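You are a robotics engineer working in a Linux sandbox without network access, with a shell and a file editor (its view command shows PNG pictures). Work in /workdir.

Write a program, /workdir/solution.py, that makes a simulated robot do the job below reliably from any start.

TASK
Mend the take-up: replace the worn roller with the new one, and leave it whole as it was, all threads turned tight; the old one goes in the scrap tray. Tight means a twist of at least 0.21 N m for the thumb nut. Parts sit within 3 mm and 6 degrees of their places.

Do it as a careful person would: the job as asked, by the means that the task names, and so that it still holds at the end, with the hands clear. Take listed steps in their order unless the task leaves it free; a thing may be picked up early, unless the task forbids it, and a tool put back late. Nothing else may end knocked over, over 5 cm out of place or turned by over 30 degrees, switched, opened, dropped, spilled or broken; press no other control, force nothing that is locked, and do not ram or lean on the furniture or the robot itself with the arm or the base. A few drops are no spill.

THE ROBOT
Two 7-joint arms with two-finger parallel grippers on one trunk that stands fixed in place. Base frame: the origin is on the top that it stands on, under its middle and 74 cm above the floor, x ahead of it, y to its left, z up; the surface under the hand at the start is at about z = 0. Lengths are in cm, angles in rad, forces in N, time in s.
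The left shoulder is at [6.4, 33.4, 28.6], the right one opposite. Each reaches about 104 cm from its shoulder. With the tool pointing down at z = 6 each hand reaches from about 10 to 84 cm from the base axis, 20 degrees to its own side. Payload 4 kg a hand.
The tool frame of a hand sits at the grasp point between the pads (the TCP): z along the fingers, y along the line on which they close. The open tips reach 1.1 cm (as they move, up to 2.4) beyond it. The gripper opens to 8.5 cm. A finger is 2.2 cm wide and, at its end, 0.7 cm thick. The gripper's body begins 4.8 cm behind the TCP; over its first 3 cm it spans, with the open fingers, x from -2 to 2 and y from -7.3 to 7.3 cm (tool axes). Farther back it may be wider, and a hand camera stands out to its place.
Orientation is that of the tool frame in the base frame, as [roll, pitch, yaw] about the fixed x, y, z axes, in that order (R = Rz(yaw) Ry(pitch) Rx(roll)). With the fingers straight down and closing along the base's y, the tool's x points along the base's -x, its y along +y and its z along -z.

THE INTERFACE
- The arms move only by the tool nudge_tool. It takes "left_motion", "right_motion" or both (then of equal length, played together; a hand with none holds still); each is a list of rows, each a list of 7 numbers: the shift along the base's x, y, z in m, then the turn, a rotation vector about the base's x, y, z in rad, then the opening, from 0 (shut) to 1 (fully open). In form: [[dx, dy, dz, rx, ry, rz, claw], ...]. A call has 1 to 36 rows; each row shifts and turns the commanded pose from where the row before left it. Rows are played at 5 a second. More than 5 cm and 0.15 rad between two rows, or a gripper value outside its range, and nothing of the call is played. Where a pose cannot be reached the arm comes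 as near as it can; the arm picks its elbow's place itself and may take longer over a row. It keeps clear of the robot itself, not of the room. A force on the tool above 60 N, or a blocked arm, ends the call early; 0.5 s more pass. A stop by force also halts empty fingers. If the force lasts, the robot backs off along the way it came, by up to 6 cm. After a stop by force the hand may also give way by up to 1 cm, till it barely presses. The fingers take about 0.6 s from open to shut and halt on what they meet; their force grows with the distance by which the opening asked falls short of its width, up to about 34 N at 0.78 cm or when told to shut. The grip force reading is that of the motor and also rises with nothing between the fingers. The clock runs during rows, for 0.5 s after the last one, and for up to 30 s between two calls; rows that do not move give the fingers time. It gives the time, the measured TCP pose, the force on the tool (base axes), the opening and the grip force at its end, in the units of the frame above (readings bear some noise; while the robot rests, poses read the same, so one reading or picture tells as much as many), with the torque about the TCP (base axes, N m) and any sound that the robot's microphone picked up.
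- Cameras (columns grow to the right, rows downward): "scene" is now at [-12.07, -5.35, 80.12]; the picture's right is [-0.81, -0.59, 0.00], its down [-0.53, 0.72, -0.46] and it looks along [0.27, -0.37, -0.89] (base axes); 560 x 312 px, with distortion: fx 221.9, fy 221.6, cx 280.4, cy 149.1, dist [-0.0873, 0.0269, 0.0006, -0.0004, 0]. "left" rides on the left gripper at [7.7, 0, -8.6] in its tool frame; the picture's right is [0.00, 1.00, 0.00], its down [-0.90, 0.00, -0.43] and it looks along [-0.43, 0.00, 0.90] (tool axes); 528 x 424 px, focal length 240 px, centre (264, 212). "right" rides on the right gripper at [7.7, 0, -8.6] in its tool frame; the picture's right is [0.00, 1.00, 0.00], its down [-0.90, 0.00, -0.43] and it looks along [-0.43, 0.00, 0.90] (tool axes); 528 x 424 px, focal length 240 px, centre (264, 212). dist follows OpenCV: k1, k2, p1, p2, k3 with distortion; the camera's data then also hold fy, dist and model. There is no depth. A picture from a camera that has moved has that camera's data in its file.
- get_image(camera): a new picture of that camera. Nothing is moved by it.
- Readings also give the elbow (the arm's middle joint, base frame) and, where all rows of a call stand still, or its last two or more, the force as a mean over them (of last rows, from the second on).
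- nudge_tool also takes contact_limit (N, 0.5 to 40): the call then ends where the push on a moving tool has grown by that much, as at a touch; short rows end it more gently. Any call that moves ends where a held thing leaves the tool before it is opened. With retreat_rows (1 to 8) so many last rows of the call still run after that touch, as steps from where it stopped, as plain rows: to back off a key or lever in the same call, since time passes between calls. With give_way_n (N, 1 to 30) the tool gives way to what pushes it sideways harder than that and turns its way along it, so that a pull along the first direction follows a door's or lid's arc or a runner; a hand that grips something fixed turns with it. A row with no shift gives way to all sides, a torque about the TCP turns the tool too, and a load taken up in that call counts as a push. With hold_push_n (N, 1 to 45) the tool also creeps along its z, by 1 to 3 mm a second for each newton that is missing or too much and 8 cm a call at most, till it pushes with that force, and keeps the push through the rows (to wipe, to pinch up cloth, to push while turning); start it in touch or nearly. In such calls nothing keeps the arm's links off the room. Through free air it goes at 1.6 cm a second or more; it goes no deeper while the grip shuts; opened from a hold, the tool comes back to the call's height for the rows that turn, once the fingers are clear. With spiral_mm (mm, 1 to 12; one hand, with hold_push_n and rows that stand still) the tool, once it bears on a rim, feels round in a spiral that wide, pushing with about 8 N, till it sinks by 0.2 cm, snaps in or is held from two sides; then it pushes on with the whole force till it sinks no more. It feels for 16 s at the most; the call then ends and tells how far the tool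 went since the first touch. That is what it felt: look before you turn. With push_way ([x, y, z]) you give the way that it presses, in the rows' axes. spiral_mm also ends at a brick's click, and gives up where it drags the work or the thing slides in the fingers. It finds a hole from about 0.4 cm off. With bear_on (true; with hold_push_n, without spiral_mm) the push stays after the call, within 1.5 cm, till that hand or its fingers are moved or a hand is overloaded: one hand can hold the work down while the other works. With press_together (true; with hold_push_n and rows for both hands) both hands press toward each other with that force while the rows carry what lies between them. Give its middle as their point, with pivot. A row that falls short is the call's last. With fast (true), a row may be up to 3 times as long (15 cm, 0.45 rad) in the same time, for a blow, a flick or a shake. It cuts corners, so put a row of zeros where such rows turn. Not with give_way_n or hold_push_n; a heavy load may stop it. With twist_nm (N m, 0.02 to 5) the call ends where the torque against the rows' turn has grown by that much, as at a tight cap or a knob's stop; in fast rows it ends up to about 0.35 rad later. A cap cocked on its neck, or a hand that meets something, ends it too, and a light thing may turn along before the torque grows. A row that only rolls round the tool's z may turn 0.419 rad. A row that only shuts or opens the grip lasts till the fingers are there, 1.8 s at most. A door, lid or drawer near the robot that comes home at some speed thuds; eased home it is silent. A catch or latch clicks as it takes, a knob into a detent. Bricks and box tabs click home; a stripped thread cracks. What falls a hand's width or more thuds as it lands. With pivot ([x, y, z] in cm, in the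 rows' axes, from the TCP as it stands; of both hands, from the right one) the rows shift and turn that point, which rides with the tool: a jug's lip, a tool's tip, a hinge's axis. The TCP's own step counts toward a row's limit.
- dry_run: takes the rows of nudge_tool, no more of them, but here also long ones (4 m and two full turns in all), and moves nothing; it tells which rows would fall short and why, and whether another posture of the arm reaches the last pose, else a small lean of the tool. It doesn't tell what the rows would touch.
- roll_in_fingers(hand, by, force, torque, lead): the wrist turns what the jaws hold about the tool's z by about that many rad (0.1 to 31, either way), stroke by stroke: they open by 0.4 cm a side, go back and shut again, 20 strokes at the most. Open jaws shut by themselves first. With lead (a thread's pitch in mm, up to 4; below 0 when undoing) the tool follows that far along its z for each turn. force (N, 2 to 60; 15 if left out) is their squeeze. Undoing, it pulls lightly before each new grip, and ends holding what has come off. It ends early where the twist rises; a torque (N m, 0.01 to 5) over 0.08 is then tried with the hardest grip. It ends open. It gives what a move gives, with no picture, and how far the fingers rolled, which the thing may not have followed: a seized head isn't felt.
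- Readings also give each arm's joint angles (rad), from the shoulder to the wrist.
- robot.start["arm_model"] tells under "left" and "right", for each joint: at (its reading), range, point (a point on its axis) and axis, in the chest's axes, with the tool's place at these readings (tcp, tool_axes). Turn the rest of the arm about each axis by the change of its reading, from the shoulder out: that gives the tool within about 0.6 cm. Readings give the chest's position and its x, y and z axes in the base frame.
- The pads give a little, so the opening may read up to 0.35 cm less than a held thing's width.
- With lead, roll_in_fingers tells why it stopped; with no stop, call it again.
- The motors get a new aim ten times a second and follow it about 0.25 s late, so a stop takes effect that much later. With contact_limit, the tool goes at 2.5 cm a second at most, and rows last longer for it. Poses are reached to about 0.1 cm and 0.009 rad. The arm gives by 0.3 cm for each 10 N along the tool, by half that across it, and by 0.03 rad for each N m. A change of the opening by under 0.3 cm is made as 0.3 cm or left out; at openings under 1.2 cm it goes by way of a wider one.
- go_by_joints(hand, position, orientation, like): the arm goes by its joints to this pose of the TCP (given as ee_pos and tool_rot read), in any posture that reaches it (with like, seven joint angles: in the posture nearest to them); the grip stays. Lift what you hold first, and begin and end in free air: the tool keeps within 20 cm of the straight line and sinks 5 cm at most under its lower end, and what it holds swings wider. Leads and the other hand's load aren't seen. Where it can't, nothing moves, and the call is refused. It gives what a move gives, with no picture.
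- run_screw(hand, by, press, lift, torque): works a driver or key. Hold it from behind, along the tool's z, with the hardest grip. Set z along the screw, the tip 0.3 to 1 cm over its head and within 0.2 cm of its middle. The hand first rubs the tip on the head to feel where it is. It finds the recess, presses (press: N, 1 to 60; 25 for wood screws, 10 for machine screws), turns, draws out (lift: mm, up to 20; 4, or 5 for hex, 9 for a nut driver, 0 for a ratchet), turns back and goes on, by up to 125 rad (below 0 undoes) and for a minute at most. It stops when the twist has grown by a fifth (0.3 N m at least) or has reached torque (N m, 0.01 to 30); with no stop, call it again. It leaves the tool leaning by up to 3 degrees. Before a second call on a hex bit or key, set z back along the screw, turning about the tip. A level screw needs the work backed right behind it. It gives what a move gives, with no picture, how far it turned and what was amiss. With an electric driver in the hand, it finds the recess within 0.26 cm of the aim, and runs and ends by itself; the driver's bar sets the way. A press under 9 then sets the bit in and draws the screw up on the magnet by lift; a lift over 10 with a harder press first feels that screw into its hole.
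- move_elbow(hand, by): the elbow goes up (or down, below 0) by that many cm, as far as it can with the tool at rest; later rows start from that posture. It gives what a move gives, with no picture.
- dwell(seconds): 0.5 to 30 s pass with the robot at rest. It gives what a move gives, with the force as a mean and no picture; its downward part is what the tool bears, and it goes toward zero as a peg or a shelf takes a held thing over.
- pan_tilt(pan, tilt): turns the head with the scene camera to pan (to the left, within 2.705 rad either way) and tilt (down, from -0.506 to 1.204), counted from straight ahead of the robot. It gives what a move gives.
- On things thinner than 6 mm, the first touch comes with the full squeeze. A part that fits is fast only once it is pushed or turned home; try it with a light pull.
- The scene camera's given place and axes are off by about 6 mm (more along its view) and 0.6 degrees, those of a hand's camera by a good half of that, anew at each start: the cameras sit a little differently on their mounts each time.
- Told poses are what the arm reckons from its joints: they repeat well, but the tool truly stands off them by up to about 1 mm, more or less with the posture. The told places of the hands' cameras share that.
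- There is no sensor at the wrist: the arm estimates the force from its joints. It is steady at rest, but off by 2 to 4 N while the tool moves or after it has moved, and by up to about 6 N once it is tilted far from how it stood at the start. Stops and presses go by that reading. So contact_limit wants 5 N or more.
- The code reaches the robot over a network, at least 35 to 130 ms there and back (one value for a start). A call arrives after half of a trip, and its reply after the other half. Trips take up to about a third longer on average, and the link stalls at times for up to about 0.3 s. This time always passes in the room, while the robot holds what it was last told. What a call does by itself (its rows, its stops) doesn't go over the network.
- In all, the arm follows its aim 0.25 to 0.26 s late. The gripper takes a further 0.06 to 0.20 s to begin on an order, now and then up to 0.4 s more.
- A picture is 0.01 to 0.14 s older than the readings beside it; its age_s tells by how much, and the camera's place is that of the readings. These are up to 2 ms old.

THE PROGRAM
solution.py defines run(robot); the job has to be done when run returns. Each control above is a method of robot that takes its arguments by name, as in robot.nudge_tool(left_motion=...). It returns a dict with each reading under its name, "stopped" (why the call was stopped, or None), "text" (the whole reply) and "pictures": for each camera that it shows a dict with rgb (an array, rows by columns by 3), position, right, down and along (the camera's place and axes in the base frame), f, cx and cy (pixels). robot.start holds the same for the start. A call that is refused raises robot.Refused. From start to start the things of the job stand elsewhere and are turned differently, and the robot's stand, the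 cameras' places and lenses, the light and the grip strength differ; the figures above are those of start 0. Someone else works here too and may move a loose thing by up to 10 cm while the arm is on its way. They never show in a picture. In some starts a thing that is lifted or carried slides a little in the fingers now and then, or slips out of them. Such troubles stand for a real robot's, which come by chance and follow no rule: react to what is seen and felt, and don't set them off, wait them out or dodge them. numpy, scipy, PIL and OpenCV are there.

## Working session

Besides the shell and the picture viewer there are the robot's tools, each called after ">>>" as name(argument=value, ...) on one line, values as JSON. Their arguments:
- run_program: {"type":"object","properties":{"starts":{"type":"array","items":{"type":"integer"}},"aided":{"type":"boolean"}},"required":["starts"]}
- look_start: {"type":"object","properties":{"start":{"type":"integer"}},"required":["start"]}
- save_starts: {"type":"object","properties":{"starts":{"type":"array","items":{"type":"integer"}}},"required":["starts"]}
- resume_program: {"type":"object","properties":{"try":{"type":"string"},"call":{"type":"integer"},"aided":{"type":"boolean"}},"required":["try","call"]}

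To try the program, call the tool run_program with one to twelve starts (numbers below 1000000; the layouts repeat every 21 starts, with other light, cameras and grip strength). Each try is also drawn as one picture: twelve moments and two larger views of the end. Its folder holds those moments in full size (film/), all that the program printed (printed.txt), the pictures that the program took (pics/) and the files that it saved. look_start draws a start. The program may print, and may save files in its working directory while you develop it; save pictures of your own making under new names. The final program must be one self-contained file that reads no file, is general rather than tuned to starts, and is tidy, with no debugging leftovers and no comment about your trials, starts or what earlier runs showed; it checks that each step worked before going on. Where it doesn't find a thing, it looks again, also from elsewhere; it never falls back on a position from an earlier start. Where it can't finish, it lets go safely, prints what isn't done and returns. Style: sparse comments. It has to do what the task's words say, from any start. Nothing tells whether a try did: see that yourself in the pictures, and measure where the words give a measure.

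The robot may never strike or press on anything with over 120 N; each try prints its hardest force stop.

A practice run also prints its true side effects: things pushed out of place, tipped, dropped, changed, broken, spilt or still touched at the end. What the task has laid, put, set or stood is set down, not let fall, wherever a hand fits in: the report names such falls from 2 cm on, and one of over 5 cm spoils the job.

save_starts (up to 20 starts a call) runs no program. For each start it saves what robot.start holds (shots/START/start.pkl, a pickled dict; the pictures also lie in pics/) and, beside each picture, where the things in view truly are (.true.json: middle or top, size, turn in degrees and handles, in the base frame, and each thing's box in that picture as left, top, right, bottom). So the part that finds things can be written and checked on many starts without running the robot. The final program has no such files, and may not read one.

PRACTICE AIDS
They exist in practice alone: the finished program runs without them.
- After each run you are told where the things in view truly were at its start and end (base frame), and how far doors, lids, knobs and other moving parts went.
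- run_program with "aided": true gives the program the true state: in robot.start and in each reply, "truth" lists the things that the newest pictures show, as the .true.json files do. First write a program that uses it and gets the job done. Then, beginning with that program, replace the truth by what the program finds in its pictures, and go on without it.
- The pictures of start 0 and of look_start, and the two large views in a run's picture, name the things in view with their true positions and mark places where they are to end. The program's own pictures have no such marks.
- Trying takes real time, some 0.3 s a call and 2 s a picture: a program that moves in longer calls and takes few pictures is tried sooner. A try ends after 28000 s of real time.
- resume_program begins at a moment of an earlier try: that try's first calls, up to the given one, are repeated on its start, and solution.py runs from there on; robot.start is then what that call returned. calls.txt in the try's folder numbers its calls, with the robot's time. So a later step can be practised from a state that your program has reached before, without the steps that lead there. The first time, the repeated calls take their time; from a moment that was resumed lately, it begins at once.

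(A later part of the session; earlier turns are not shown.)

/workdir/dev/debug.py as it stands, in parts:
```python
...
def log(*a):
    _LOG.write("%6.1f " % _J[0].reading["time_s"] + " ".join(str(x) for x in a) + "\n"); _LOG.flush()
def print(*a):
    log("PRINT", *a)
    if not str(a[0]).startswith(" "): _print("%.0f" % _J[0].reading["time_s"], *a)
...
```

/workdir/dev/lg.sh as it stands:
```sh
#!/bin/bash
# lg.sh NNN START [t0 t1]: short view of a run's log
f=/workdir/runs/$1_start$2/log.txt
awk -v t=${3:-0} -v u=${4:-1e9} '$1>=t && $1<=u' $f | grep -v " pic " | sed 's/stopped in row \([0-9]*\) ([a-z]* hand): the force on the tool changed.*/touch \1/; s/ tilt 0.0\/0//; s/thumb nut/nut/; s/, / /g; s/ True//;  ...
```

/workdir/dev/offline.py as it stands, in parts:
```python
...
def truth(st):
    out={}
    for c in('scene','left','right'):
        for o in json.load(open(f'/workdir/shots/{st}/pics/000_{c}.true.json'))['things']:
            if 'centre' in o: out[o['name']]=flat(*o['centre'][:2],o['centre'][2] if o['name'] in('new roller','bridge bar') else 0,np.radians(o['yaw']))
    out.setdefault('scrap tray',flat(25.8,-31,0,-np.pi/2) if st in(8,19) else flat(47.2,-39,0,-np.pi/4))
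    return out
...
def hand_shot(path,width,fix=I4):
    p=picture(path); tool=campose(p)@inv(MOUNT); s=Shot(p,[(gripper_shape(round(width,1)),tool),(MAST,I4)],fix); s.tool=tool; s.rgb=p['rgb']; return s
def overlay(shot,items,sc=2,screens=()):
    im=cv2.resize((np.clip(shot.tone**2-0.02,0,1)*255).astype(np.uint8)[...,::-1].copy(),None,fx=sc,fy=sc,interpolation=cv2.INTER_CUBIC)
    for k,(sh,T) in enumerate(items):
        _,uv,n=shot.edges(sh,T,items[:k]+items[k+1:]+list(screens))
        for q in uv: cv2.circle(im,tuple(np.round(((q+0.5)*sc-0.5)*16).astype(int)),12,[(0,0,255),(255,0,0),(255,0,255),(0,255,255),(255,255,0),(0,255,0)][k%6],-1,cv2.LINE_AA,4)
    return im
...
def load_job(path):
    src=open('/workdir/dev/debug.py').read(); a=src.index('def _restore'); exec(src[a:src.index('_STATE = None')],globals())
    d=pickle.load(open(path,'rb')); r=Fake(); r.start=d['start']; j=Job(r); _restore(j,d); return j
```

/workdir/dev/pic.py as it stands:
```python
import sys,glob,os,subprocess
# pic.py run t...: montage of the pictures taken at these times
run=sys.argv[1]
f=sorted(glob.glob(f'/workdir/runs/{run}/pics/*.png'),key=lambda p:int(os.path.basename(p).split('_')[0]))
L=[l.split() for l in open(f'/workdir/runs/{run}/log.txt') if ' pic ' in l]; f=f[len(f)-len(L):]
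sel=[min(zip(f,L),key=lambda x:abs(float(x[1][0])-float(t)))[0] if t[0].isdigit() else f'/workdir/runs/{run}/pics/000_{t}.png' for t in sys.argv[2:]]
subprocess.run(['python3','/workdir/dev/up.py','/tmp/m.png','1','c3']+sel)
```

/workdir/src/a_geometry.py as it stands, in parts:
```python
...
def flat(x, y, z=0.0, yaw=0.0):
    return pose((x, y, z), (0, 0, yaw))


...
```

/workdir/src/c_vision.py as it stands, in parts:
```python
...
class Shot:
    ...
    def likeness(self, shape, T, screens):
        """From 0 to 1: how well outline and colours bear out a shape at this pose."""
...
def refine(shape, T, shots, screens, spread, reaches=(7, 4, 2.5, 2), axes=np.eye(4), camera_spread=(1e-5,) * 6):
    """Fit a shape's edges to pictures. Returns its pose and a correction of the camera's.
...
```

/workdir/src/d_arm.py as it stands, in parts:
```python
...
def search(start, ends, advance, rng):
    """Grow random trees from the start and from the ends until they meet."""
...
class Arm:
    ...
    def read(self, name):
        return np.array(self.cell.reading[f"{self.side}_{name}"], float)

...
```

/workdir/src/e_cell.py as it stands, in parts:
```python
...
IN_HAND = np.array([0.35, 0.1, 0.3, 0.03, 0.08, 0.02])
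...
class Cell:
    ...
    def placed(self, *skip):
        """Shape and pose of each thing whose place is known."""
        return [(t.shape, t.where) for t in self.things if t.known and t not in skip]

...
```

>>> run_program(starts=[23,24,25,26,27,28,30,31,32,33,34,35], aided=true)

```text
start 23: the program ran to its end; ended at 1015 s after 596 calls; force stops 0; side effects: none; picture: runs/032_start23/film.png
truly, at the start (base frame, cm): take-up frame middle [14.4, -8.2, 6.5], turned -74.0 degrees; new roller middle [2.3, -46.4, 2.1], turned -102.0 degrees; steel roller middle [14.4, -8.2, 7.9], turned -74.0 degrees; bridge bar middle [14.4, -8.2, 10.7], turned -74.0 degrees; thumb nut middle [12.3, -1.0, 12.4], turned -74.0 degrees; thumb nut middle [16.5, -15.4, 12.4], turned -74.0 degrees; worn roller middle [14.4, -8.2, 3.7], turned -74.0 degrees; scrap tray top [25.8, -51.0, 0.4], turned -90.0 degrees; take-up leaflet middle [49.6, -18.9, 13.3], turned -84.0 degrees; scrap tray middle [25.8, -51.0, 1.4], turned -90.0 degrees
truly, at the end (base frame, cm): take-up frame middle [14.3, -8.2, 6.5], turned -73.0 degrees; new roller middle [14.3, -8.2, 3.7], turned -73.0 degrees; steel roller middle [14.3, -8.2, 7.9], turned -73.0 degrees; bridge bar middle [14.4, -8.2, 10.7], turned -73.0 degrees; thumb nut middle [12.2, -1.0, 12.4], turned 20.0 degrees; thumb nut middle [16.2, -13.2, 12.7], turned 65.0 degrees; worn roller middle [25.8, -50.7, 2.5], turned -90.0 degrees; scrap tray top [25.8, -51.0, 0.4], turned -90.0 degrees; scrap tray middle [25.8, -51.0, 1.4], turned -90.0 degrees
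518 Trying again: the worn roller sits badly in the fingers.
1005 Trying again: the first thumb nut did not go down into its place.
1005 Stopped: there is no place to put the first thumb nut. Not done: screw the first thumb nut on tight.

start 24: the program ran to its end; ended at 988 s after 489 calls; force stops 0; side effects: none; picture: runs/032_start24/film.png
truly, at the start (base frame, cm): take-up frame middle [12.5, -17.0, 6.5], turned -17.0 degrees; new roller middle [25.0, -54.7, 2.1], turned -37.0 degrees; steel roller middle [12.5, -17.0, 7.9], turned -17.0 degrees; bridge bar middle [12.5, -17.0, 10.7], turned -17.0 degrees; thumb nut middle [5.3, -14.7, 12.4], turned -17.0 degrees; thumb nut middle [19.7, -19.2, 12.4], turned -17.0 degrees; scrap tray top [47.2, -39.0, 0.4], turned -45.0 degrees; take-up leaflet middle [48.5, -5.9, 13.3], turned -50.0 degrees; scrap tray middle [47.2, -39.0, 1.4], turned -45.0 degrees
truly, at the end (base frame, cm): take-up frame middle [12.5, -16.9, 6.5], turned -18.0 degrees; new roller middle [12.5, -17.0, 3.7], turned -18.0 degrees; steel roller middle [12.5, -17.0, 7.9], turned -17.0 degrees; bridge bar middle [12.5, -17.0, 10.7], turned -18.0 degrees; thumb nut middle [5.3, -14.7, 12.4], turned 89.0 degrees; thumb nut middle [19.6, -19.2, 12.4], turned -6.0 degrees; worn roller middle [47.0, -38.8, 2.5], turned -45.0 degrees; scrap tray top [47.2, -39.0, 0.4], turned -45.0 degrees; take-up leaflet middle [48.5, -5.9, 13.3], turned -50.0 degrees; scrap tray middle [47.2, -39.0, 1.4], turned -45.0 degrees
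336 Trying again: the bridge bar slipped out of the fingers.
983 The take-up is mended.

start 25: the program ran to its end; ended at 1054 s after 492 calls; force stops 0; side effects: none; picture: runs/032_start25/film.png
truly, at the start (base frame, cm): take-up frame middle [13.3, -16.7, 6.5], turned -16.0 degrees; new roller middle [38.0, -45.9, 2.1], turned -32.0 degrees; steel roller middle [13.3, -16.7, 7.9], turned -16.0 degrees; bridge bar middle [13.3, -16.7, 10.7], turned -16.0 degrees; thumb nut middle [6.1, -14.6, 12.4], turned -16.0 degrees; thumb nut middle [20.5, -18.8, 12.4], turned -16.0 degrees; scrap tray top [47.2, -39.0, 0.4], turned -45.0 degrees; take-up leaflet middle [51.6, -16.9, 13.3], turned -43.0 degrees; scrap tray middle [47.2, -39.0, 1.4], turned -45.0 degrees
truly, at the end (base frame, cm): take-up frame middle [13.3, -16.7, 6.5], turned -16.0 degrees; new roller middle [13.3, -16.7, 3.7], turned -16.0 degrees; steel roller middle [13.3, -16.8, 7.9], turned -16.0 degrees; bridge bar middle [13.4, -16.8, 10.7], turned -16.0 degrees; thumb nut middle [6.1, -14.6, 12.4], turned 92.0 degrees; thumb nut middle [20.5, -18.8, 12.4], turned -144.0 degrees; worn roller middle [47.0, -38.9, 2.5], turned -46.0 degrees; scrap tray top [47.2, -39.0, 0.4], turned -45.0 degrees; take-up leaflet middle [51.6, -16.9, 13.3], turned -43.0 degrees; scrap tray middle [47.2, -39.0, 1.4], turned -45.0 degrees
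864 Trying again: the first thumb nut is not where it was.
1048 The take-up is mended.

start 26: the program ran to its end; ended at 1089 s after 562 calls; force stops 0; side effects: none; picture: runs/032_start26/film.png
truly, at the start (base frame, cm): take-up frame middle [14.5, -19.7, 6.5], turned -65.0 degrees; new roller middle [31.3, -46.5, 2.1], turned -20.0 degrees; steel roller middle [14.5, -19.7, 7.9], turned -65.0 degrees; bridge bar middle [14.5, -19.7, 10.7], turned -65.0 degrees; thumb nut middle [11.4, -12.9, 12.4], turned -65.0 degrees; thumb nut middle [17.6, -26.5, 12.4], turned -65.0 degrees; worn roller middle [14.5, -19.7, 3.7], turned -65.0 degrees; scrap tray top [47.2, -39.0, 0.4], turned -45.0 degrees; take-up leaflet middle [48.0, -5.5, 13.3], turned -39.0 degrees; scrap tray middle [47.2, -39.0, 1.4], turned -45.0 degrees
truly, at the end (base frame, cm): take-up frame middle [14.5, -19.7, 6.5], turned -66.0 degrees; new roller middle [14.5, -19.7, 3.7], turned -66.0 degrees; steel roller middle [14.6, -19.7, 7.9], turned -65.0 degrees; bridge bar middle [14.5, -19.7, 10.7], turned -66.0 degrees; thumb nut middle [11.4, -12.9, 12.4], turned -136.0 degrees; thumb nut middle [17.6, -26.5, 12.4], turned -123.0 degrees; worn roller middle [47.6, -39.3, 2.5], turned -45.0 degrees; scrap tray top [47.2, -39.0, 0.4], turned -45.0 degrees; take-up leaflet middle [48.0, -5.5, 13.3], turned -39.0 degrees
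1084 The take-up is mended.

start 27: the program ran to its end; ended at 1038 s after 532 calls; force stops 0; side effects: none; picture: runs/032_start27/film.png
truly, at the start (base frame, cm): take-up frame middle [12.8, -19.1, 6.5], turned -56.0 degrees; new roller middle [20.9, -42.7, 2.1], turned -65.0 degrees; steel roller middle [12.8, -19.1, 7.9], turned -56.0 degrees; bridge bar middle [12.8, -19.1, 10.7], turned -56.0 degrees; thumb nut middle [8.6, -12.9, 12.4], turned -56.0 degrees; thumb nut middle [17.0, -25.3, 12.4], turned -56.0 degrees; worn roller middle [12.8, -19.1, 3.7], turned -56.0 degrees; scrap tray top [47.2, -39.0, 0.4], turned -45.0 degrees; take-up leaflet middle [51.6, -18.5, 13.3], turned -48.0 degrees; scrap tray middle [47.2, -39.0, 1.4], turned -45.0 degrees
truly, at the end (base frame, cm): take-up frame middle [12.8, -19.1, 6.5], turned -56.0 degrees; new roller middle [12.8, -19.0, 3.7], turned -56.0 degrees; steel roller middle [12.8, -19.2, 7.9], turned -56.0 degrees; bridge bar middle [12.8, -19.1, 10.7], turned -56.0 degrees; thumb nut middle [8.6, -12.9, 12.4], turned 61.0 degrees; thumb nut middle [17.0, -25.3, 12.4], turned -140.0 degrees; worn roller middle [47.1, -39.0, 2.5], turned -45.0 degrees; scrap tray top [47.2, -39.0, 0.4], turned -45.0 degrees; take-up leaflet middle [51.6, -18.5, 13.3], turned -48.0 degrees
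1032 The take-up is mended.

start 28: the program ran to its end; ended at 1055 s after 536 calls; force stops 0; side effects: none; picture: runs/032_start28/film.png
truly, at the start (base frame, cm): take-up frame middle [10.0, -15.5, 6.5], turned -65.0 degrees; new roller middle [18.4, -47.8, 2.1], turned -27.0 degrees; steel roller middle [10.0, -15.5, 7.9], turned -65.0 degrees; bridge bar middle [10.0, -15.5, 10.7], turned -65.0 degrees; thumb nut middle [6.8, -8.7, 12.4], turned -65.0 degrees; thumb nut middle [13.2, -22.3, 12.4], turned -65.0 degrees; worn roller middle [10.0, -15.5, 3.7], turned -65.0 degrees; scrap tray top [47.2, -39.0, 0.4], turned -45.0 degrees; take-up leaflet middle [44.4, -4.1, 13.3], turned -38.0 degrees; scrap tray middle [47.2, -39.0, 1.4], turned -45.0 degrees
truly, at the end (base frame, cm): take-up frame middle [10.0, -15.5, 6.5], turned -65.0 degrees; new roller middle [10.0, -15.5, 3.7], turned -65.0 degrees; steel roller middle [10.0, -15.4, 7.9], turned -65.0 degrees; bridge bar middle [10.0, -15.5, 10.7], turned -65.0 degrees; thumb nut middle [6.8, -8.7, 12.4], turned 39.0 degrees; thumb nut middle [13.2, -22.3, 12.4], turned 5.0 degrees; worn roller middle [46.9, -39.1, 2.5], turned -45.0 degrees; scrap tray top [47.2, -39.0, 0.4], turned -45.0 degrees; take-up leaflet middle [44.4, -4.1, 13.3], turned -38.0 degrees; scrap tray middle [47.2, -39.0, 1.4], turned -45.0 degrees
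1049 The take-up is mended.

start 30: the program ran to its end; ended at 981 s after 472 calls; force stops 0; side effects: none; picture: runs/032_start30/film.png
truly, at the start (base frame, cm): take-up frame middle [14.8, -18.3, 6.5], turned -35.0 degrees; new roller middle [29.5, -49.3, 2.1], turned -33.0 degrees; steel roller middle [14.8, -18.3, 7.9], turned -35.0 degrees; bridge bar middle [14.8, -18.3, 10.7], turned -35.0 degrees; thumb nut middle [8.7, -14.0, 12.4], turned -35.0 degrees; thumb nut middle [20.9, -22.7, 12.4], turned -35.0 degrees; scrap tray top [47.2, -39.0, 0.4], turned -45.0 degrees; take-up leaflet middle [43.3, -7.5, 13.3], turned -38.0 degrees; scrap tray middle [47.2, -39.0, 1.4], turned -45.0 degrees
truly, at the end (base frame, cm): take-up frame middle [14.8, -18.3, 6.5], turned -36.0 degrees; new roller middle [14.8, -18.4, 3.7], turned -36.0 degrees; steel roller middle [14.8, -18.4, 7.9], turned -35.0 degrees; bridge bar middle [14.9, -18.4, 10.7], turned -36.0 degrees; thumb nut middle [8.7, -14.0, 12.4], turned 102.0 degrees; thumb nut middle [20.9, -22.7, 12.4], turned 78.0 degrees; worn roller middle [46.9, -38.9, 2.5], turned -45.0 degrees; scrap tray top [47.2, -39.0, 0.4], turned -45.0 degrees; take-up leaflet middle [43.3, -7.5, 13.3], turned -38.0 degrees
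977 The take-up is mended.

start 31: the program ran to its end; ended at 1048 s after 555 calls; force stops 0; side effects: none; picture: runs/032_start31/film.png
truly, at the start (base frame, cm): take-up frame middle [14.4, -17.7, 6.5], turned -76.0 degrees; new roller middle [26.6, -34.4, 2.1], turned -7.0 degrees; steel roller middle [14.4, -17.7, 7.9], turned -76.0 degrees; bridge bar middle [14.4, -17.7, 10.7], turned -76.0 degrees; thumb nut middle [12.6, -10.4, 12.4], turned -76.0 degrees; thumb nut middle [16.3, -25.0, 12.4], turned -76.0 degrees; worn roller middle [14.4, -17.7, 3.7], turned -76.0 degrees; scrap tray top [47.2, -39.0, 0.4], turned -45.0 degrees; take-up leaflet middle [51.6, -14.7, 13.3], turned -40.0 degrees; scrap tray middle [47.2, -39.0, 1.4], turned -45.0 degrees
truly, at the end (base frame, cm): take-up frame middle [14.4, -17.7, 6.5], turned -76.0 degrees; new roller middle [14.4, -17.8, 3.7], turned -76.0 degrees; steel roller middle [14.4, -17.8, 7.9], turned -76.0 degrees; bridge bar middle [14.4, -17.7, 10.7], turned -76.0 degrees; thumb nut middle [12.6, -10.4, 12.4], turned -142.0 degrees; thumb nut middle [16.2, -25.0, 12.4], turned -162.0 degrees; worn roller middle [47.2, -39.1, 2.5], turned -44.0 degrees; scrap tray top [47.2, -39.0, 0.4], turned -45.0 degrees; take-up leaflet middle [51.6, -14.7, 13.3], turned -40.0 degrees
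619 Trying again: the bridge bar slipped out of the fingers.
1043 The take-up is mended.

start 32: the program ran to its end; ended at 967 s after 456 calls; force stops 0; side effects: none; picture: runs/032_start32/film.png
truly, at the start (base frame, cm): take-up frame middle [15.0, -19.7, 6.5], turned -49.0 degrees; new roller middle [22.7, -42.8, 2.1], turned -26.0 degrees; steel roller middle [15.0, -19.7, 7.9], turned -49.0 degrees; bridge bar middle [15.0, -19.7, 10.7], turned -49.0 degrees; thumb nut middle [10.1, -14.0, 12.4], turned -49.0 degrees; thumb nut middle [19.9, -25.4, 12.4], turned -49.0 degrees; worn roller middle [15.0, -19.7, 3.7], turned -49.0 degrees; scrap tray top [47.2, -39.0, 0.4], turned -45.0 degrees; take-up leaflet middle [45.1, -4.8, 13.3], turned -48.0 degrees; scrap tray middle [47.2, -39.0, 1.4], turned -45.0 degrees
truly, at the end (base frame, cm): take-up frame middle [15.0, -19.7, 6.5], turned -49.0 degrees; new roller middle [14.9, -19.7, 3.7], turned -49.0 degrees; steel roller middle [15.0, -19.7, 7.9], turned -49.0 degrees; bridge bar middle [15.1, -19.8, 10.7], turned -49.0 degrees; thumb nut middle [10.1, -14.0, 12.4], turned 58.0 degrees; thumb nut middle [19.9, -25.4, 12.4], turned -37.0 degrees; worn roller middle [47.2, -38.7, 2.5], turned -46.0 degrees; scrap tray top [47.2, -39.0, 0.4], turned -45.0 degrees; take-up leaflet middle [45.1, -4.8, 13.3], turned -48.0 degrees
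962 The take-up is mended.

start 33: the program ran to its end; ended at 1177 s after 563 calls; force stops 0; side effects: none; picture: runs/032_start33/film.png
truly, at the start (base frame, cm): take-up frame middle [14.1, -17.8, 6.5], turned -32.0 degrees; new roller middle [21.0, -48.5, 2.1], turned -62.0 degrees; steel roller middle [14.1, -17.8, 7.9], turned -32.0 degrees; bridge bar middle [14.1, -17.8, 10.7], turned -32.0 degrees; thumb nut middle [7.7, -13.9, 12.4], turned -32.0 degrees; thumb nut middle [20.5, -21.8, 12.4], turned -32.0 degrees; scrap tray top [47.2, -39.0, 0.4], turned -45.0 degrees; take-up leaflet middle [45.4, -8.4, 13.3], turned -52.0 degrees; scrap tray middle [47.2, -39.0, 1.4], turned -45.0 degrees
truly, at the end (base frame, cm): take-up frame middle [14.1, -17.8, 6.5], turned -32.0 degrees; steel roller middle [14.1, -17.9, 7.9], turned -32.0 degrees; bridge bar middle [14.1, -17.9, 10.7], turned -32.0 degrees; thumb nut middle [7.7, -13.9, 12.4], turned 138.0 degrees; thumb nut middle [20.4, -21.8, 12.4], turned -9.0 degrees; worn roller middle [47.2, -38.9, 2.5], turned -45.0 degrees; scrap tray top [47.2, -39.0, 0.4], turned -45.0 degrees; take-up leaflet middle [45.4, -8.4, 13.3], turned -52.0 degrees
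393 Trying again: the steel roller slipped out of the fingers.
618 Trying again: the new roller is not where it was.
1173 The take-up is mended.

start 34: the program ran to its end; ended at 967 s after 468 calls; force stops 0; side effects: none; picture: runs/032_start34/film.png
truly, at the start (base frame, cm): take-up frame middle [12.8, -15.2, 6.5], turned -42.0 degrees; new roller middle [20.7, -42.6, 2.1], turned -18.0 degrees; steel roller middle [12.8, -15.2, 7.9], turned -42.0 degrees; bridge bar middle [12.8, -15.2, 10.7], turned -42.0 degrees; thumb nut middle [7.2, -10.2, 12.4], turned -42.0 degrees; thumb nut middle [18.4, -20.2, 12.4], turned -42.0 degrees; worn roller middle [12.8, -15.2, 3.7], turned -42.0 degrees; scrap tray top [47.2, -39.0, 0.4], turned -45.0 degrees; take-up leaflet middle [41.0, -5.4, 13.3], turned -40.0 degrees; scrap tray middle [47.2, -39.0, 1.4], turned -45.0 degrees
truly, at the end (base frame, cm): take-up frame middle [12.9, -15.1, 6.5], turned -42.0 degrees; new roller middle [12.8, -15.1, 3.7], turned -42.0 degrees; steel roller middle [12.9, -15.2, 7.9], turned -42.0 degrees; bridge bar middle [13.0, -15.1, 10.7], turned -43.0 degrees; thumb nut middle [7.4, -10.1, 12.4], turned 67.0 degrees; thumb nut middle [18.5, -20.2, 12.4], turned 35.0 degrees; worn roller middle [47.6, -39.3, 2.5], turned -45.0 degrees; scrap tray top [47.2, -39.0, 0.4], turned -45.0 degrees; take-up leaflet middle [41.0, -5.4, 13.3], turned -40.0 degrees
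485 Trying again: the new roller is not where it was.
963 The take-up is mended.

start 35: the program ran to its end; ended at 1037 s after 488 calls; force stops 0; side effects: none; picture: runs/032_start35/film.png
truly, at the start (base frame, cm): take-up frame middle [11.6, -16.1, 6.5], turned -13.0 degrees; new roller middle [35.3, -47.3, 2.1], turned -24.0 degrees; steel roller middle [11.6, -16.1, 7.9], turned -13.0 degrees; bridge bar middle [11.6, -16.1, 10.7], turned -13.0 degrees; thumb nut middle [4.3, -14.4, 12.4], turned -13.0 degrees; thumb nut middle [18.9, -17.9, 12.4], turned -13.0 degrees; scrap tray top [47.2, -39.0, 0.4], turned -45.0 degrees; take-up leaflet middle [31.9, -6.3, 13.3], turned -45.0 degrees; scrap tray middle [47.2, -39.0, 1.4], turned -45.0 degrees
truly, at the end (base frame, cm): take-up frame middle [11.6, -16.1, 6.5], turned -14.0 degrees; new roller middle [11.5, -16.2, 3.7], turned -14.0 degrees; steel roller middle [11.5, -16.1, 7.9], turned -14.0 degrees; bridge bar middle [11.6, -16.2, 10.7], turned -14.0 degrees; thumb nut middle [4.3, -14.4, 12.4], turned 3.0 degrees; thumb nut middle [18.9, -17.9, 12.4], turned 68.0 degrees; worn roller middle [47.2, -39.0, 2.5], turned -45.0 degrees; scrap tray top [47.2, -39.0, 0.4], turned -45.0 degrees; take-up leaflet middle [31.9, -6.3, 13.3], turned -45.0 degrees; scrap tray middle [47.2, -39.0, 1.4], turned -45.0 degrees
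459 Trying again: the worn roller is not where it was.
1033 The take-up is mended.
```

```bash
cd /workdir; dev/lg.sh 032 23 480 540 | cut -c1-170; echo ...; dev/lg.sh 032 23 880 1020 | grep -v "track take-up" | cut -c1-170
```

```text
 480.8  lower [0.0 -0.03 0.01] [1.4 1.1 -2.4]
 484.6  track worn roller L0.88 at [26.1 8.0 2.1] err [0.05 0.06 0.01] yaw -0.0 
 484.6 PLAN call 234 worn roller right tilt 0.0 to [26.2 -50.5 2.5] scrap tray 
 496.8  track worn roller L0.89 at [26.2 8.2 2.1] err [0.18 0.27 0.01] yaw -0.5 
 501.8  track worn roller L0.84 at [26.2 8.2 2.1] err [0.16 0.27 0.01] yaw -0.5 
 509.2  lift 3.77 32.1
 517.8  track worn roller L0.82 at [26.1 -50.5 7.3] err [0.09 0.21 0.19] yaw -0.1 rel [-0.05 -0.02 1.16]
 517.8  track scrap tray L0.93 at [26.0 -50.5 -0.0] err [0.22 0.46 -0.0] yaw -0.1 
 517.8 TROUBLE call 253 the worn roller sits badly in the fingers
 517.8 PRINT Trying again: the worn roller sits badly in the fingers.
 525.7  track worn roller L0.82 at [38.1 -41.9 4.6] err [0.12 -0.07 0.24] yaw -0.0 tilt 0.1/0 rel [-0.21 -0.08 1.16]
 527.2 call 259 touch 8
 529.4  lower [-0.0 0.01 0.18] [-1.0 -1.2 -3.1]
 533.4  track worn roller L0.87 at [38.0 -42.0 2.1] err [0.1 -0.1 0.01] yaw 0.0 
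 533.4 PLAN call 263 worn roller right tilt 0.0 to [26.0 -50.5 2.5] scrap tray 
 537.3  track worn roller L0.85 at [38.0 -42.0 2.1] err [0.11 -0.1 0.01] yaw 0.0 
...
 899.6  yaw L0.81 -18 z 12.49 [(42.0 12.4)]
 905.0  yaw L0.85 2 z 12.41 [(20.0 12.4)]
 910.4  yaw L0.83 2 z 12.38 [(20.0 12.4)]
 915.6  yaw L0.81 -1 z 12.36 [(20.0 12.4)]
 917.6 STEP 10 screw the first nut on tight call 510
 917.6 PLAN call 510 first nut left tilt 0.0 to [16.7 -15.3 13.3] take-up 
 925.2  track first nut L0.90 at [24.1 -22.0 1.1] err [0.16 0.03 0.0] yaw 18.3 
 929.4  track first nut L0.82 at [24.0 -22.0 1.1] err [0.15 -0.0 0.0] yaw 18.3 
 936.1  lift 3.17 32.7
 941.9  track first nut L0.67 at [16.8 -15.4 15.7] err [0.1 -0.19 0.22] yaw 18.4 tilt 2.0/0 rel [0.03 -0.01 1.59]
 944.5  track first nut L0.63 at [16.6 -15.2 14.5] err [0.12 -0.25 0.24] yaw 18.4 tilt 2.1/2 rel [0.1 -0.03 1.53]
 947.0 call 532 touch 3
 948.2 call 533 touch 3
 949.5  lower False [-0.02 0.05 0.96] [1.3 0.8 1.6]
 951.4  track first nut L0.67 at [16.7 -15.7 15.0] err [0.07 -0.74 0.81] yaw 18.1 tilt 5.2/4 rel [0.62 -0.06 0.97]
 957.7 call 543 touch 2
 958.7 call 544 touch 3
 959.8  lower False [-0.05 0.18 1.01] [0.6 1.0 -0.2]
 961.6  track first nut L0.60 at [16.5 -15.3 14.5] err [0.13 -0.85 0.47] yaw 16.2 tilt 8.3/14 rel [0.7 -0.07 0.98]
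 963.4 call 549 touch 3
 964.5 call 550 touch 3
 965.8  lower False [0.03 -0.06 1.02] [0.1 0.5 0.4]
 967.6  track first nut L0.54 at [16.7 -15.4 14.6] err [0.28 -0.84 0.74] yaw 16.2 tilt 2.0/22 rel [0.89 -0.13 0.8]
 970.1 call 556 touch 2
 971.1 call 557 touch 3
 972.2  lower False [0.0 0.02 1.18] [0.8 0.9 1.2]
 974.0  track first nut L0.63 at [16.6 -15.3 14.6] err [0.21 -0.96 0.77] yaw 16.8 tilt 0.7/21 rel [0.94 -0.13 0.72]
 976.6 call 563 touch 2
 977.6 call 564 touch 3
 978.7  lower False [-0.01 0.04 1.26] [1.7 1.9 1.0]
 980.7  track first nut L0.66 at [16.5 -15.2 14.5] err [0.17 -0.91 0.7] yaw 17.4 tilt 0.4/20 rel [0.87 -0.13 0.79]
 983.2 call 570 touch 2
 984.2 call 571 touch 3
 985.3  lower False [0.01 0.01 1.22] [0.4 1.7 2.1]
 987.1  track first nut L0.68 at [16.7 -15.7 14.9] err [0.15 -1.25 1.07] yaw 17.2 tilt 4.9/21 rel [1.21 -0.08 0.46]
 988.6 call 576 touch 5
 990.1 call 577 touch 6
 991.9  lower False [-0.01 0.04 0.5] [1.1 1.3 1.6]
 993.8  track first nut L0.56 at [16.6 -15.1 14.5] err [0.18 -1.34 0.98] yaw 16.3 tilt 1.5/16 rel [1.24 -0.08 0.41]
1000.1 call 587 touch 7
1002.0 call 588 touch 6
1003.7  lower False [0.04 0.1 0.57] [-0.3 1.2 1.2]
1005.1 TROUBLE call 589 the first nut did not go down into its place
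1005.1 PRINT Trying again: the first nut did not go down into its place.
1005.1 TROUBLE call 589 there is no place to put the first nut
1005.1 PRINT Stopped: there is no place to put the first nut. Not done: screw the first thumb nut on tight.
1005.1 TROUBLE call 589 there is no place to put the first nut
1005.1 call 590 touch 8
```

```bash
cd /workdir && dev/lg.sh 032 25 850 915 | cut -c1-170; echo; dev/lg.sh 032 35 440 500 | cut -c1-170; echo; dev/lg.sh 032 33 385 450 | cut -c1-170;  dev/lg.sh 032 33 610 660 | cut -c1-170
```

```text
 850.3  yaw L0.76 15 z 12.47 [(92.0 12.4)]
 852.5 STEP 10 screw the first nut on tight call 399
 852.5 PLAN call 399 first nut left tilt 0.0 to [20.6 -18.9 13.3] take-up 
 858.3  track first nut L0.88 at [30.0 -20.0 1.1] err [0.0 -0.13 0.0] yaw -9.7 
 862.5  track first nut False L0.00 at [30.0 -20.0 1.1] err [0.2 4.87 0.0] yaw -9.7 
 864.5 TROUBLE call 408 the first nut is not where it was
 864.5 PRINT Trying again: the first nut is not where it was.
 865.6  track first nut False L0.00 at [30.0 -20.0 1.1] err [0.2 4.87 0.0] yaw -9.7 
 865.6  traces ['0.86 [30.0 -25.0 1.0] 1.0' '0.86 [30.0 -25.0 1.0] 1.0' '0.86 [30.0 -25.0 1.0] 1.0']
 876.0  traces ['0.89 [30.0 -25.0 1.0] 1.0' '0.88 [30.0 -25.0 1.0] 1.0' '0.88 [30.0 -25.0 1.0] 1.0']
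 876.0  HUNT first nut at [29.8 -25.0 1.1] err [0.01 -0.12 0.0] yaw 0.6  
 876.0 PLAN call 415 first nut left tilt 0.0 to [20.6 -18.9 13.3] take-up 
 884.9  track first nut L0.87 at [29.8 -25.0 1.1] err [0.05 -0.11 0.0] yaw 0.6 
 888.9  track first nut L0.83 at [29.8 -25.0 1.1] err [0.05 -0.13 0.0] yaw 0.6 
 895.8  lift 3.21 39.5
 904.3  track first nut L0.93 at [20.7 -19.0 15.5] err [0.01 -0.11 -0.04] yaw 0.5 tilt 2.6/1 rel [-0.1 -0.03 1.81]
 904.3  track take-up L0.88 at [13.3 -16.8 -0.0] err [0.01 -0.11 -0.0] yaw -0.5 
 906.9  track first nut L0.89 at [20.5 -18.9 14.5] err [0.06 -0.14 -0.08] yaw 0.5 tilt 0.2/2 rel [-0.11 -0.03 1.8]
 906.9  track take-up L0.84 at [13.3 -16.8 -0.0] err [0.0 -0.11 -0.0] yaw -0.5 
 906.9 call 435 touch 9
 909.8  lower [0.02 -0.0 -0.23] [0.8 -4.2 2.4]
 913.6  track take-up L0.87 at [13.3 -16.8 -0.0] err [-0.0 -0.14 -0.0] yaw -0.5 
 913.6  track first nut L0.88 at [20.5 -19.0 13.3] err [-0.01 -0.17 0.1] yaw 0.5 rel [-7.5 0.0 13.3]

 442.1  lower [0.02 0.03 -0.02] [1.3 2.1 -2.0]
 446.1  track worn roller L0.86 at [30.0 -28.0 2.1] err [-0.06 -0.1 0.01] yaw 0.1 
 446.1 PLAN call 189 worn roller right tilt 8.0 to [47.1 -39.1 2.5] scrap tray 
 457.4  track worn roller False L0.02 at [30.0 -28.0 2.1] err [2.24 -3.5 0.01] yaw 2.1 
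 458.9 TROUBLE call 197 the worn roller is not where it was
 458.9 PRINT Trying again: the worn roller is not where it was.
 460.0  track worn roller False L0.02 at [30.0 -28.0 2.1] err [2.24 -3.5 0.01] yaw 2.1 
 460.0  traces ['0.86 [28.0 -24.0 2.0] 1.0' '0.86 [28.0 -24.0 2.0] 1.0' '0.86 [28.0 -24.0 2.0] 1.0']
 473.8  traces ['0.91 [28.0 -24.0 2.0] 1.0' '0.91 [28.0 -24.0 2.0] 1.0' '0.91 [28.0 -24.0 2.0] 1.0']
 473.8  HUNT worn roller at [27.8 -24.0 2.1] err [0.0 0.5 0.01] yaw -0.0  
 473.8 PLAN call 204 worn roller right tilt 8.0 to [47.1 -39.1 2.5] scrap tray 
 484.1  track worn roller L0.87 at [27.9 -24.2 2.1] err [0.14 0.32 0.01] yaw -0.3 
 489.2  track worn roller L0.85 at [27.9 -24.2 2.1] err [0.09 0.29 0.01] yaw -0.2 
 496.4  lift 3.77 33.6

 391.9  lift 3.8 39.1
 391.9 call 157 stopped in row 5 (left hand): the held thing left the tool[]
 393.4 TROUBLE call 157 the steel roller slipped out of the fingers
 393.4 PRINT Trying again: the steel roller slipped out of the fingers.
 397.8  track steel roller False L0.00 at [15.5 -16.2 17.3] err [-3.64 -2.05 12.41] yaw -67.8 tilt 0.2/90 
 397.8  traces ['0.79 [19.0 -14.0 5.0] 0.9' '0.62 [19.0 -14.0 4.0] 0.9' '0.53 [14.0 -18.0 8.0] 1.0']
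 409.9  traces ['0.79 [19.0 -14.0 5.0] 0.9' '0.61 [19.0 -14.0 5.0] 1.0' '0.61 [19.0 -14.0 5.0] 1.0']
 409.9  HUNT steel roller at [19.2 -14.0 4.8] err [0.11 0.09 -0.1] yaw -0.1 tilt 27.8/90 ASKEW 
 409.9 PLAN call 166 steel roller left tilt 28.0 to [22.0 -8.0 2.1] None 
 427.4  track steel roller L0.83 at [19.2 -14.1 4.9] err [0.06 0.04 0.02] yaw -0.2 tilt 28.1/90 
 432.7  track steel roller L0.81 at [19.2 -14.1 4.9] err [0.06 0.03 0.03] yaw -0.2 tilt 28.2/90 
 442.8  lift 3.8 38.7
 610.2  track new roller L0.93 at [17.9 5.9 2.1] err [0.03 0.03 0.01] yaw 0.1 
 615.5  track new roller False L0.08 at [17.9 5.9 2.1] err [-8.27 -2.97 0.01] yaw 0.1 
 617.6 TROUBLE call 275 the new roller is not where it was
 617.6 PRINT Trying again: the new roller is not where it was.
 618.8  track new roller False L0.05 at [17.9 5.9 2.1] err [-8.27 -2.97 0.01] yaw 0.1 
 618.8  traces ['0.93 [26.0 9.0 2.0] 1.0' '0.93 [26.0 9.0 2.0] 1.0' '0.93 [26.0 9.0 2.0] 1.0']
 630.0  traces ['0.88 [26.0 9.0 2.0] 1.0' '0.88 [26.0 9.0 2.0] 1.0' '0.88 [26.0 9.0 2.0] 1.0']
 630.0  HUNT new roller at [26.3 9.0 2.1] err [0.12 0.07 0.01] yaw 0.2  
 630.0 DRAG call 282 new roller right tilt 17.0 [25.6 9.0 6.5] [-5.5 2.3 0.0]
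 648.4  track new roller L0.92 at [25.9 8.9 2.1] err [-0.29 0.01 0.01] yaw 0.3 
 653.0 call 292 touch 17
```

```bash
cd /workdir && export OMP_NUM_THREADS=1 OPENBLAS_NUM_THREADS=1; grep -h "track.*nut.*rel" runs/032_start*/log.txt | grep tilt | awk '{print $7}' | sort | uniq -c | tr '\n' ' '; cat dev/up.py; python3 dev/pic.py 032_start23 941.9 944.5 961.6
```

```text
      1 L0.54       1 L0.56       1 L0.60       1 L0.62       2 L0.63       1 L0.65       1 L0.66       2 L0.67       1 L0.68       1 L0.73       1 L0.74       2 L0.75       2 L0.76       2 L0.77       3 L0.78       1 L0.79       4 L0.80      10 L0.81       6 L0.82      16 L0.83      18 L0.84      20 L0.85      24 L0.86      20 L0.87      21 L0.88       8 L0.89      21 L0.90       5 L0.91       2 L0.93 import sys,cv2,numpy as np
# usage: up.py out scale [x0,y0,x1,y1] [rot] files...
a=sys.argv[1:]
out=a.pop(0); sc=float(a.pop(0)); box=None; rot=False; cols=2
while not a[0].endswith('.png'):
    t=a.pop(0)
    if t=='rot': rot=True
    elif t.startswith('c'): cols=int(t[1:])
    else: box=[int(v) for v in t.split(',')]
ims=[]
for f in a:
    im=cv2.imread(f)
    if box: im=im[box[1]:box[3],box[0]:box[2]]
    if rot: im=im[::-1,::-1]
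    im=cv2.resize(im,None,fx=sc,fy=sc,interpolation=cv2.INTER_CUBIC)
    cv2.putText(im,'/'.join(f.split('/')[-3::2])[-34:],(3,14),0,0.45,(255,255,0),1)
    ims.append(im)
cols=min(cols,len(ims))
H=max(i.shape[0] for i in ims); W=max(i.shape[1] for i in ims)
M=np.zeros((H*((len(ims)+cols-1)//cols),W*cols,3),np.uint8)
for k,i in enumerate(ims): M[H*(k//cols):H*(k//cols)+i.shape[0],W*(k%cols):W*(k%cols)+i.shape[1]]=i
cv2.imwrite(out,M)
```

View /tmp/m.png

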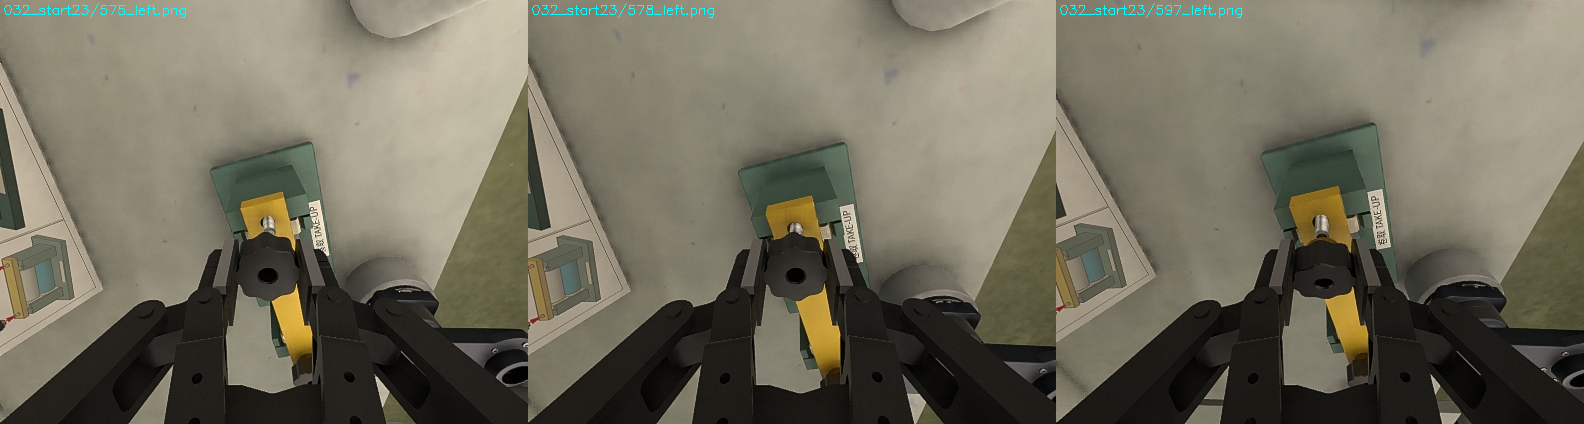

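```bash
cd /workdir && export OMP_NUM_THREADS=1 OPENBLAS_NUM_THREADS=1; cat > dev/t_hand.py <<'EOF'
exec(open('/workdir/dev/offline.py').read())
import re
def held_cases(run,word='nut'):
    f=sorted(glob.glob(f'/workdir/runs/{run}/pics/*.png'),key=lambda p:int(os.path.basename(p).split('_')[0]))
    lines=open(f'/workdir/runs/{run}/log.txt').read().split('\n'); L=[i for i,l in enumerate(lines) if ' pic ' in l]; f=f[len(f)-len(L):]
    TR=[json.loads(l) for l in open(f'/workdir/runs/{run}/truth.jsonl')]
    for k,p,t in zip(L,f,TR):
        l=lines[k+1]
        m=re.search(r'track (.*) (True|False) L([\d.]+) at \[(.*?)\] err \[(.*?)\].*rel \[(.*?)\]',l)
        if m and word in m[1] and 3<t['widths']['right' in p]<3.3+(word!='nut'):
            at=np.array(eval(m[4])); o=min([o for o in t['truth'] if 'centre' in o and o['name'] in m[1]],key=lambda o:np.linalg.norm(at-o['centre']))
            yield lines[k].split()[0],p,t,m[1],float(m[3]),o,np.array(eval(m[5]))
if __name__=='__main__':
    run='032_start23'
    for tm,p,t,name,L,o,err in held_cases(run):
        if tm not in('941.9','944.5','961.6','967.6'): continue
        j=load_job(f'/workdir/runs/{run}/state10.pkl'); part=next(x for x in j.parts if x.name==name); side='right' in p
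        s=hand_shot(p,t['widths'][side],j.arms[side].camera_fix)
        print(tm,L,err,o['yaw'],o.get('tilt'))
        for a in range(0,45,5):
            G=flat(*o['centre'],np.radians(a)); 
            T=refine(part.shape,G,[s],j.placed(part),IN_HAND,axes=s.tool)[0]
            print('  ',a,'%.2f'%s.likeness(part.shape,T,j.placed(part)),(T[:3,3]-o['centre']).round(2),np.degrees(np.arccos(T[2,2])).round(1))
        if tm=='941.9':
            G=flat(*o['centre'],np.radians(o['yaw'])); T=refine(part.shape,G,[s],j.placed(part),IN_HAND,axes=s.tool)[0]
            cv2.imwrite('/tmp/m.png',np.hstack([overlay(s,[(part.shape,X)],6)[1250:1950,1250:1950] for X in (G,T)]))
EOF
python3 dev/t_hand.py
```

```text
941.9 0.67 [ 0.1  -0.19  0.22] 74.0 0
   0 0.57 [ 0.05 -0.09  0.12] 1.8
   5 0.49 [ 0.01  0.11 -0.13] 1.6
   10 0.49 [ 0.    0.18 -0.13] 1.6
   15 0.60 [ 0.15 -0.16  0.15] 0.9
   20 0.69 [ 0.14 -0.1   0.1 ] 0.4
   25 0.85 [0.13 0.03 0.  ] 1.6
   30 0.90 [ 0.12  0.05 -0.02] 2.0
   35 0.82 [ 0.09  0.04 -0.02] 1.7
   40 0.71 [ 0.07 -0.04  0.04] 1.7
944.5 0.63 [ 0.12 -0.25  0.24] 74.0 2
   0 0.57 [ 0.02 -0.02  0.03] 1.9
   5 0.49 [ 0.02  0.07 -0.04] 1.6
   10 0.50 [ 0.    0.15 -0.07] 3.8
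   15 0.57 [ 0.12 -0.11  0.11] 0.7
   20 0.70 [ 0.13  0.03 -0.04] 0.8
   25 0.85 [ 0.14  0.06 -0.05] 1.9
   30 0.89 [ 0.13  0.06 -0.05] 1.7
   35 0.82 [ 0.11  0.05 -0.05] 1.3
   40 0.71 [ 0.09 -0.01 -0.01] 1.4
961.6 0.6 [ 0.13 -0.85  0.47] 76.0 14
   0 0.73 [ 0.08 -0.01 -0.  ] 12.8
   5 0.67 [ 0.07  0.01 -0.03] 12.5
   10 0.66 [ 0.1   0.03 -0.08] 12.2
   15 0.68 [ 0.1   0.02 -0.06] 12.6
   20 0.68 [ 0.11 -0.07  0.05] 12.8
   25 0.77 [ 0.13 -0.02  0.01] 13.5
   30 0.84 [ 0.12  0.08 -0.07] 12.8
   35 0.82 [ 0.11  0.02 -0.02] 13.0
   40 0.79 [ 0.1  -0.03  0.03] 13.4
967.6 0.54 [ 0.28 -0.84  0.74] 76.0 22
   0 0.47 [ 0.02 -0.06 -0.06] 5.3
   5 0.40 [ 0.06 -0.11 -0.01] 3.9
   10 0.37 [ 0.12 -0.04 -0.11] 2.2
   15 0.46 [ 0.15  0.   -0.17] 2.4
   20 0.45 [ 0.12  0.04 -0.2 ] 2.7
   25 0.49 [ 0.1   0.04 -0.15] 2.6
   30 0.52 [ 0.04 -0.01 -0.14] 0.7
   35 0.49 [ 0.01 -0.03 -0.12] 1.0
   40 0.50 [ 0.01  0.09 -0.26] 7.3
```

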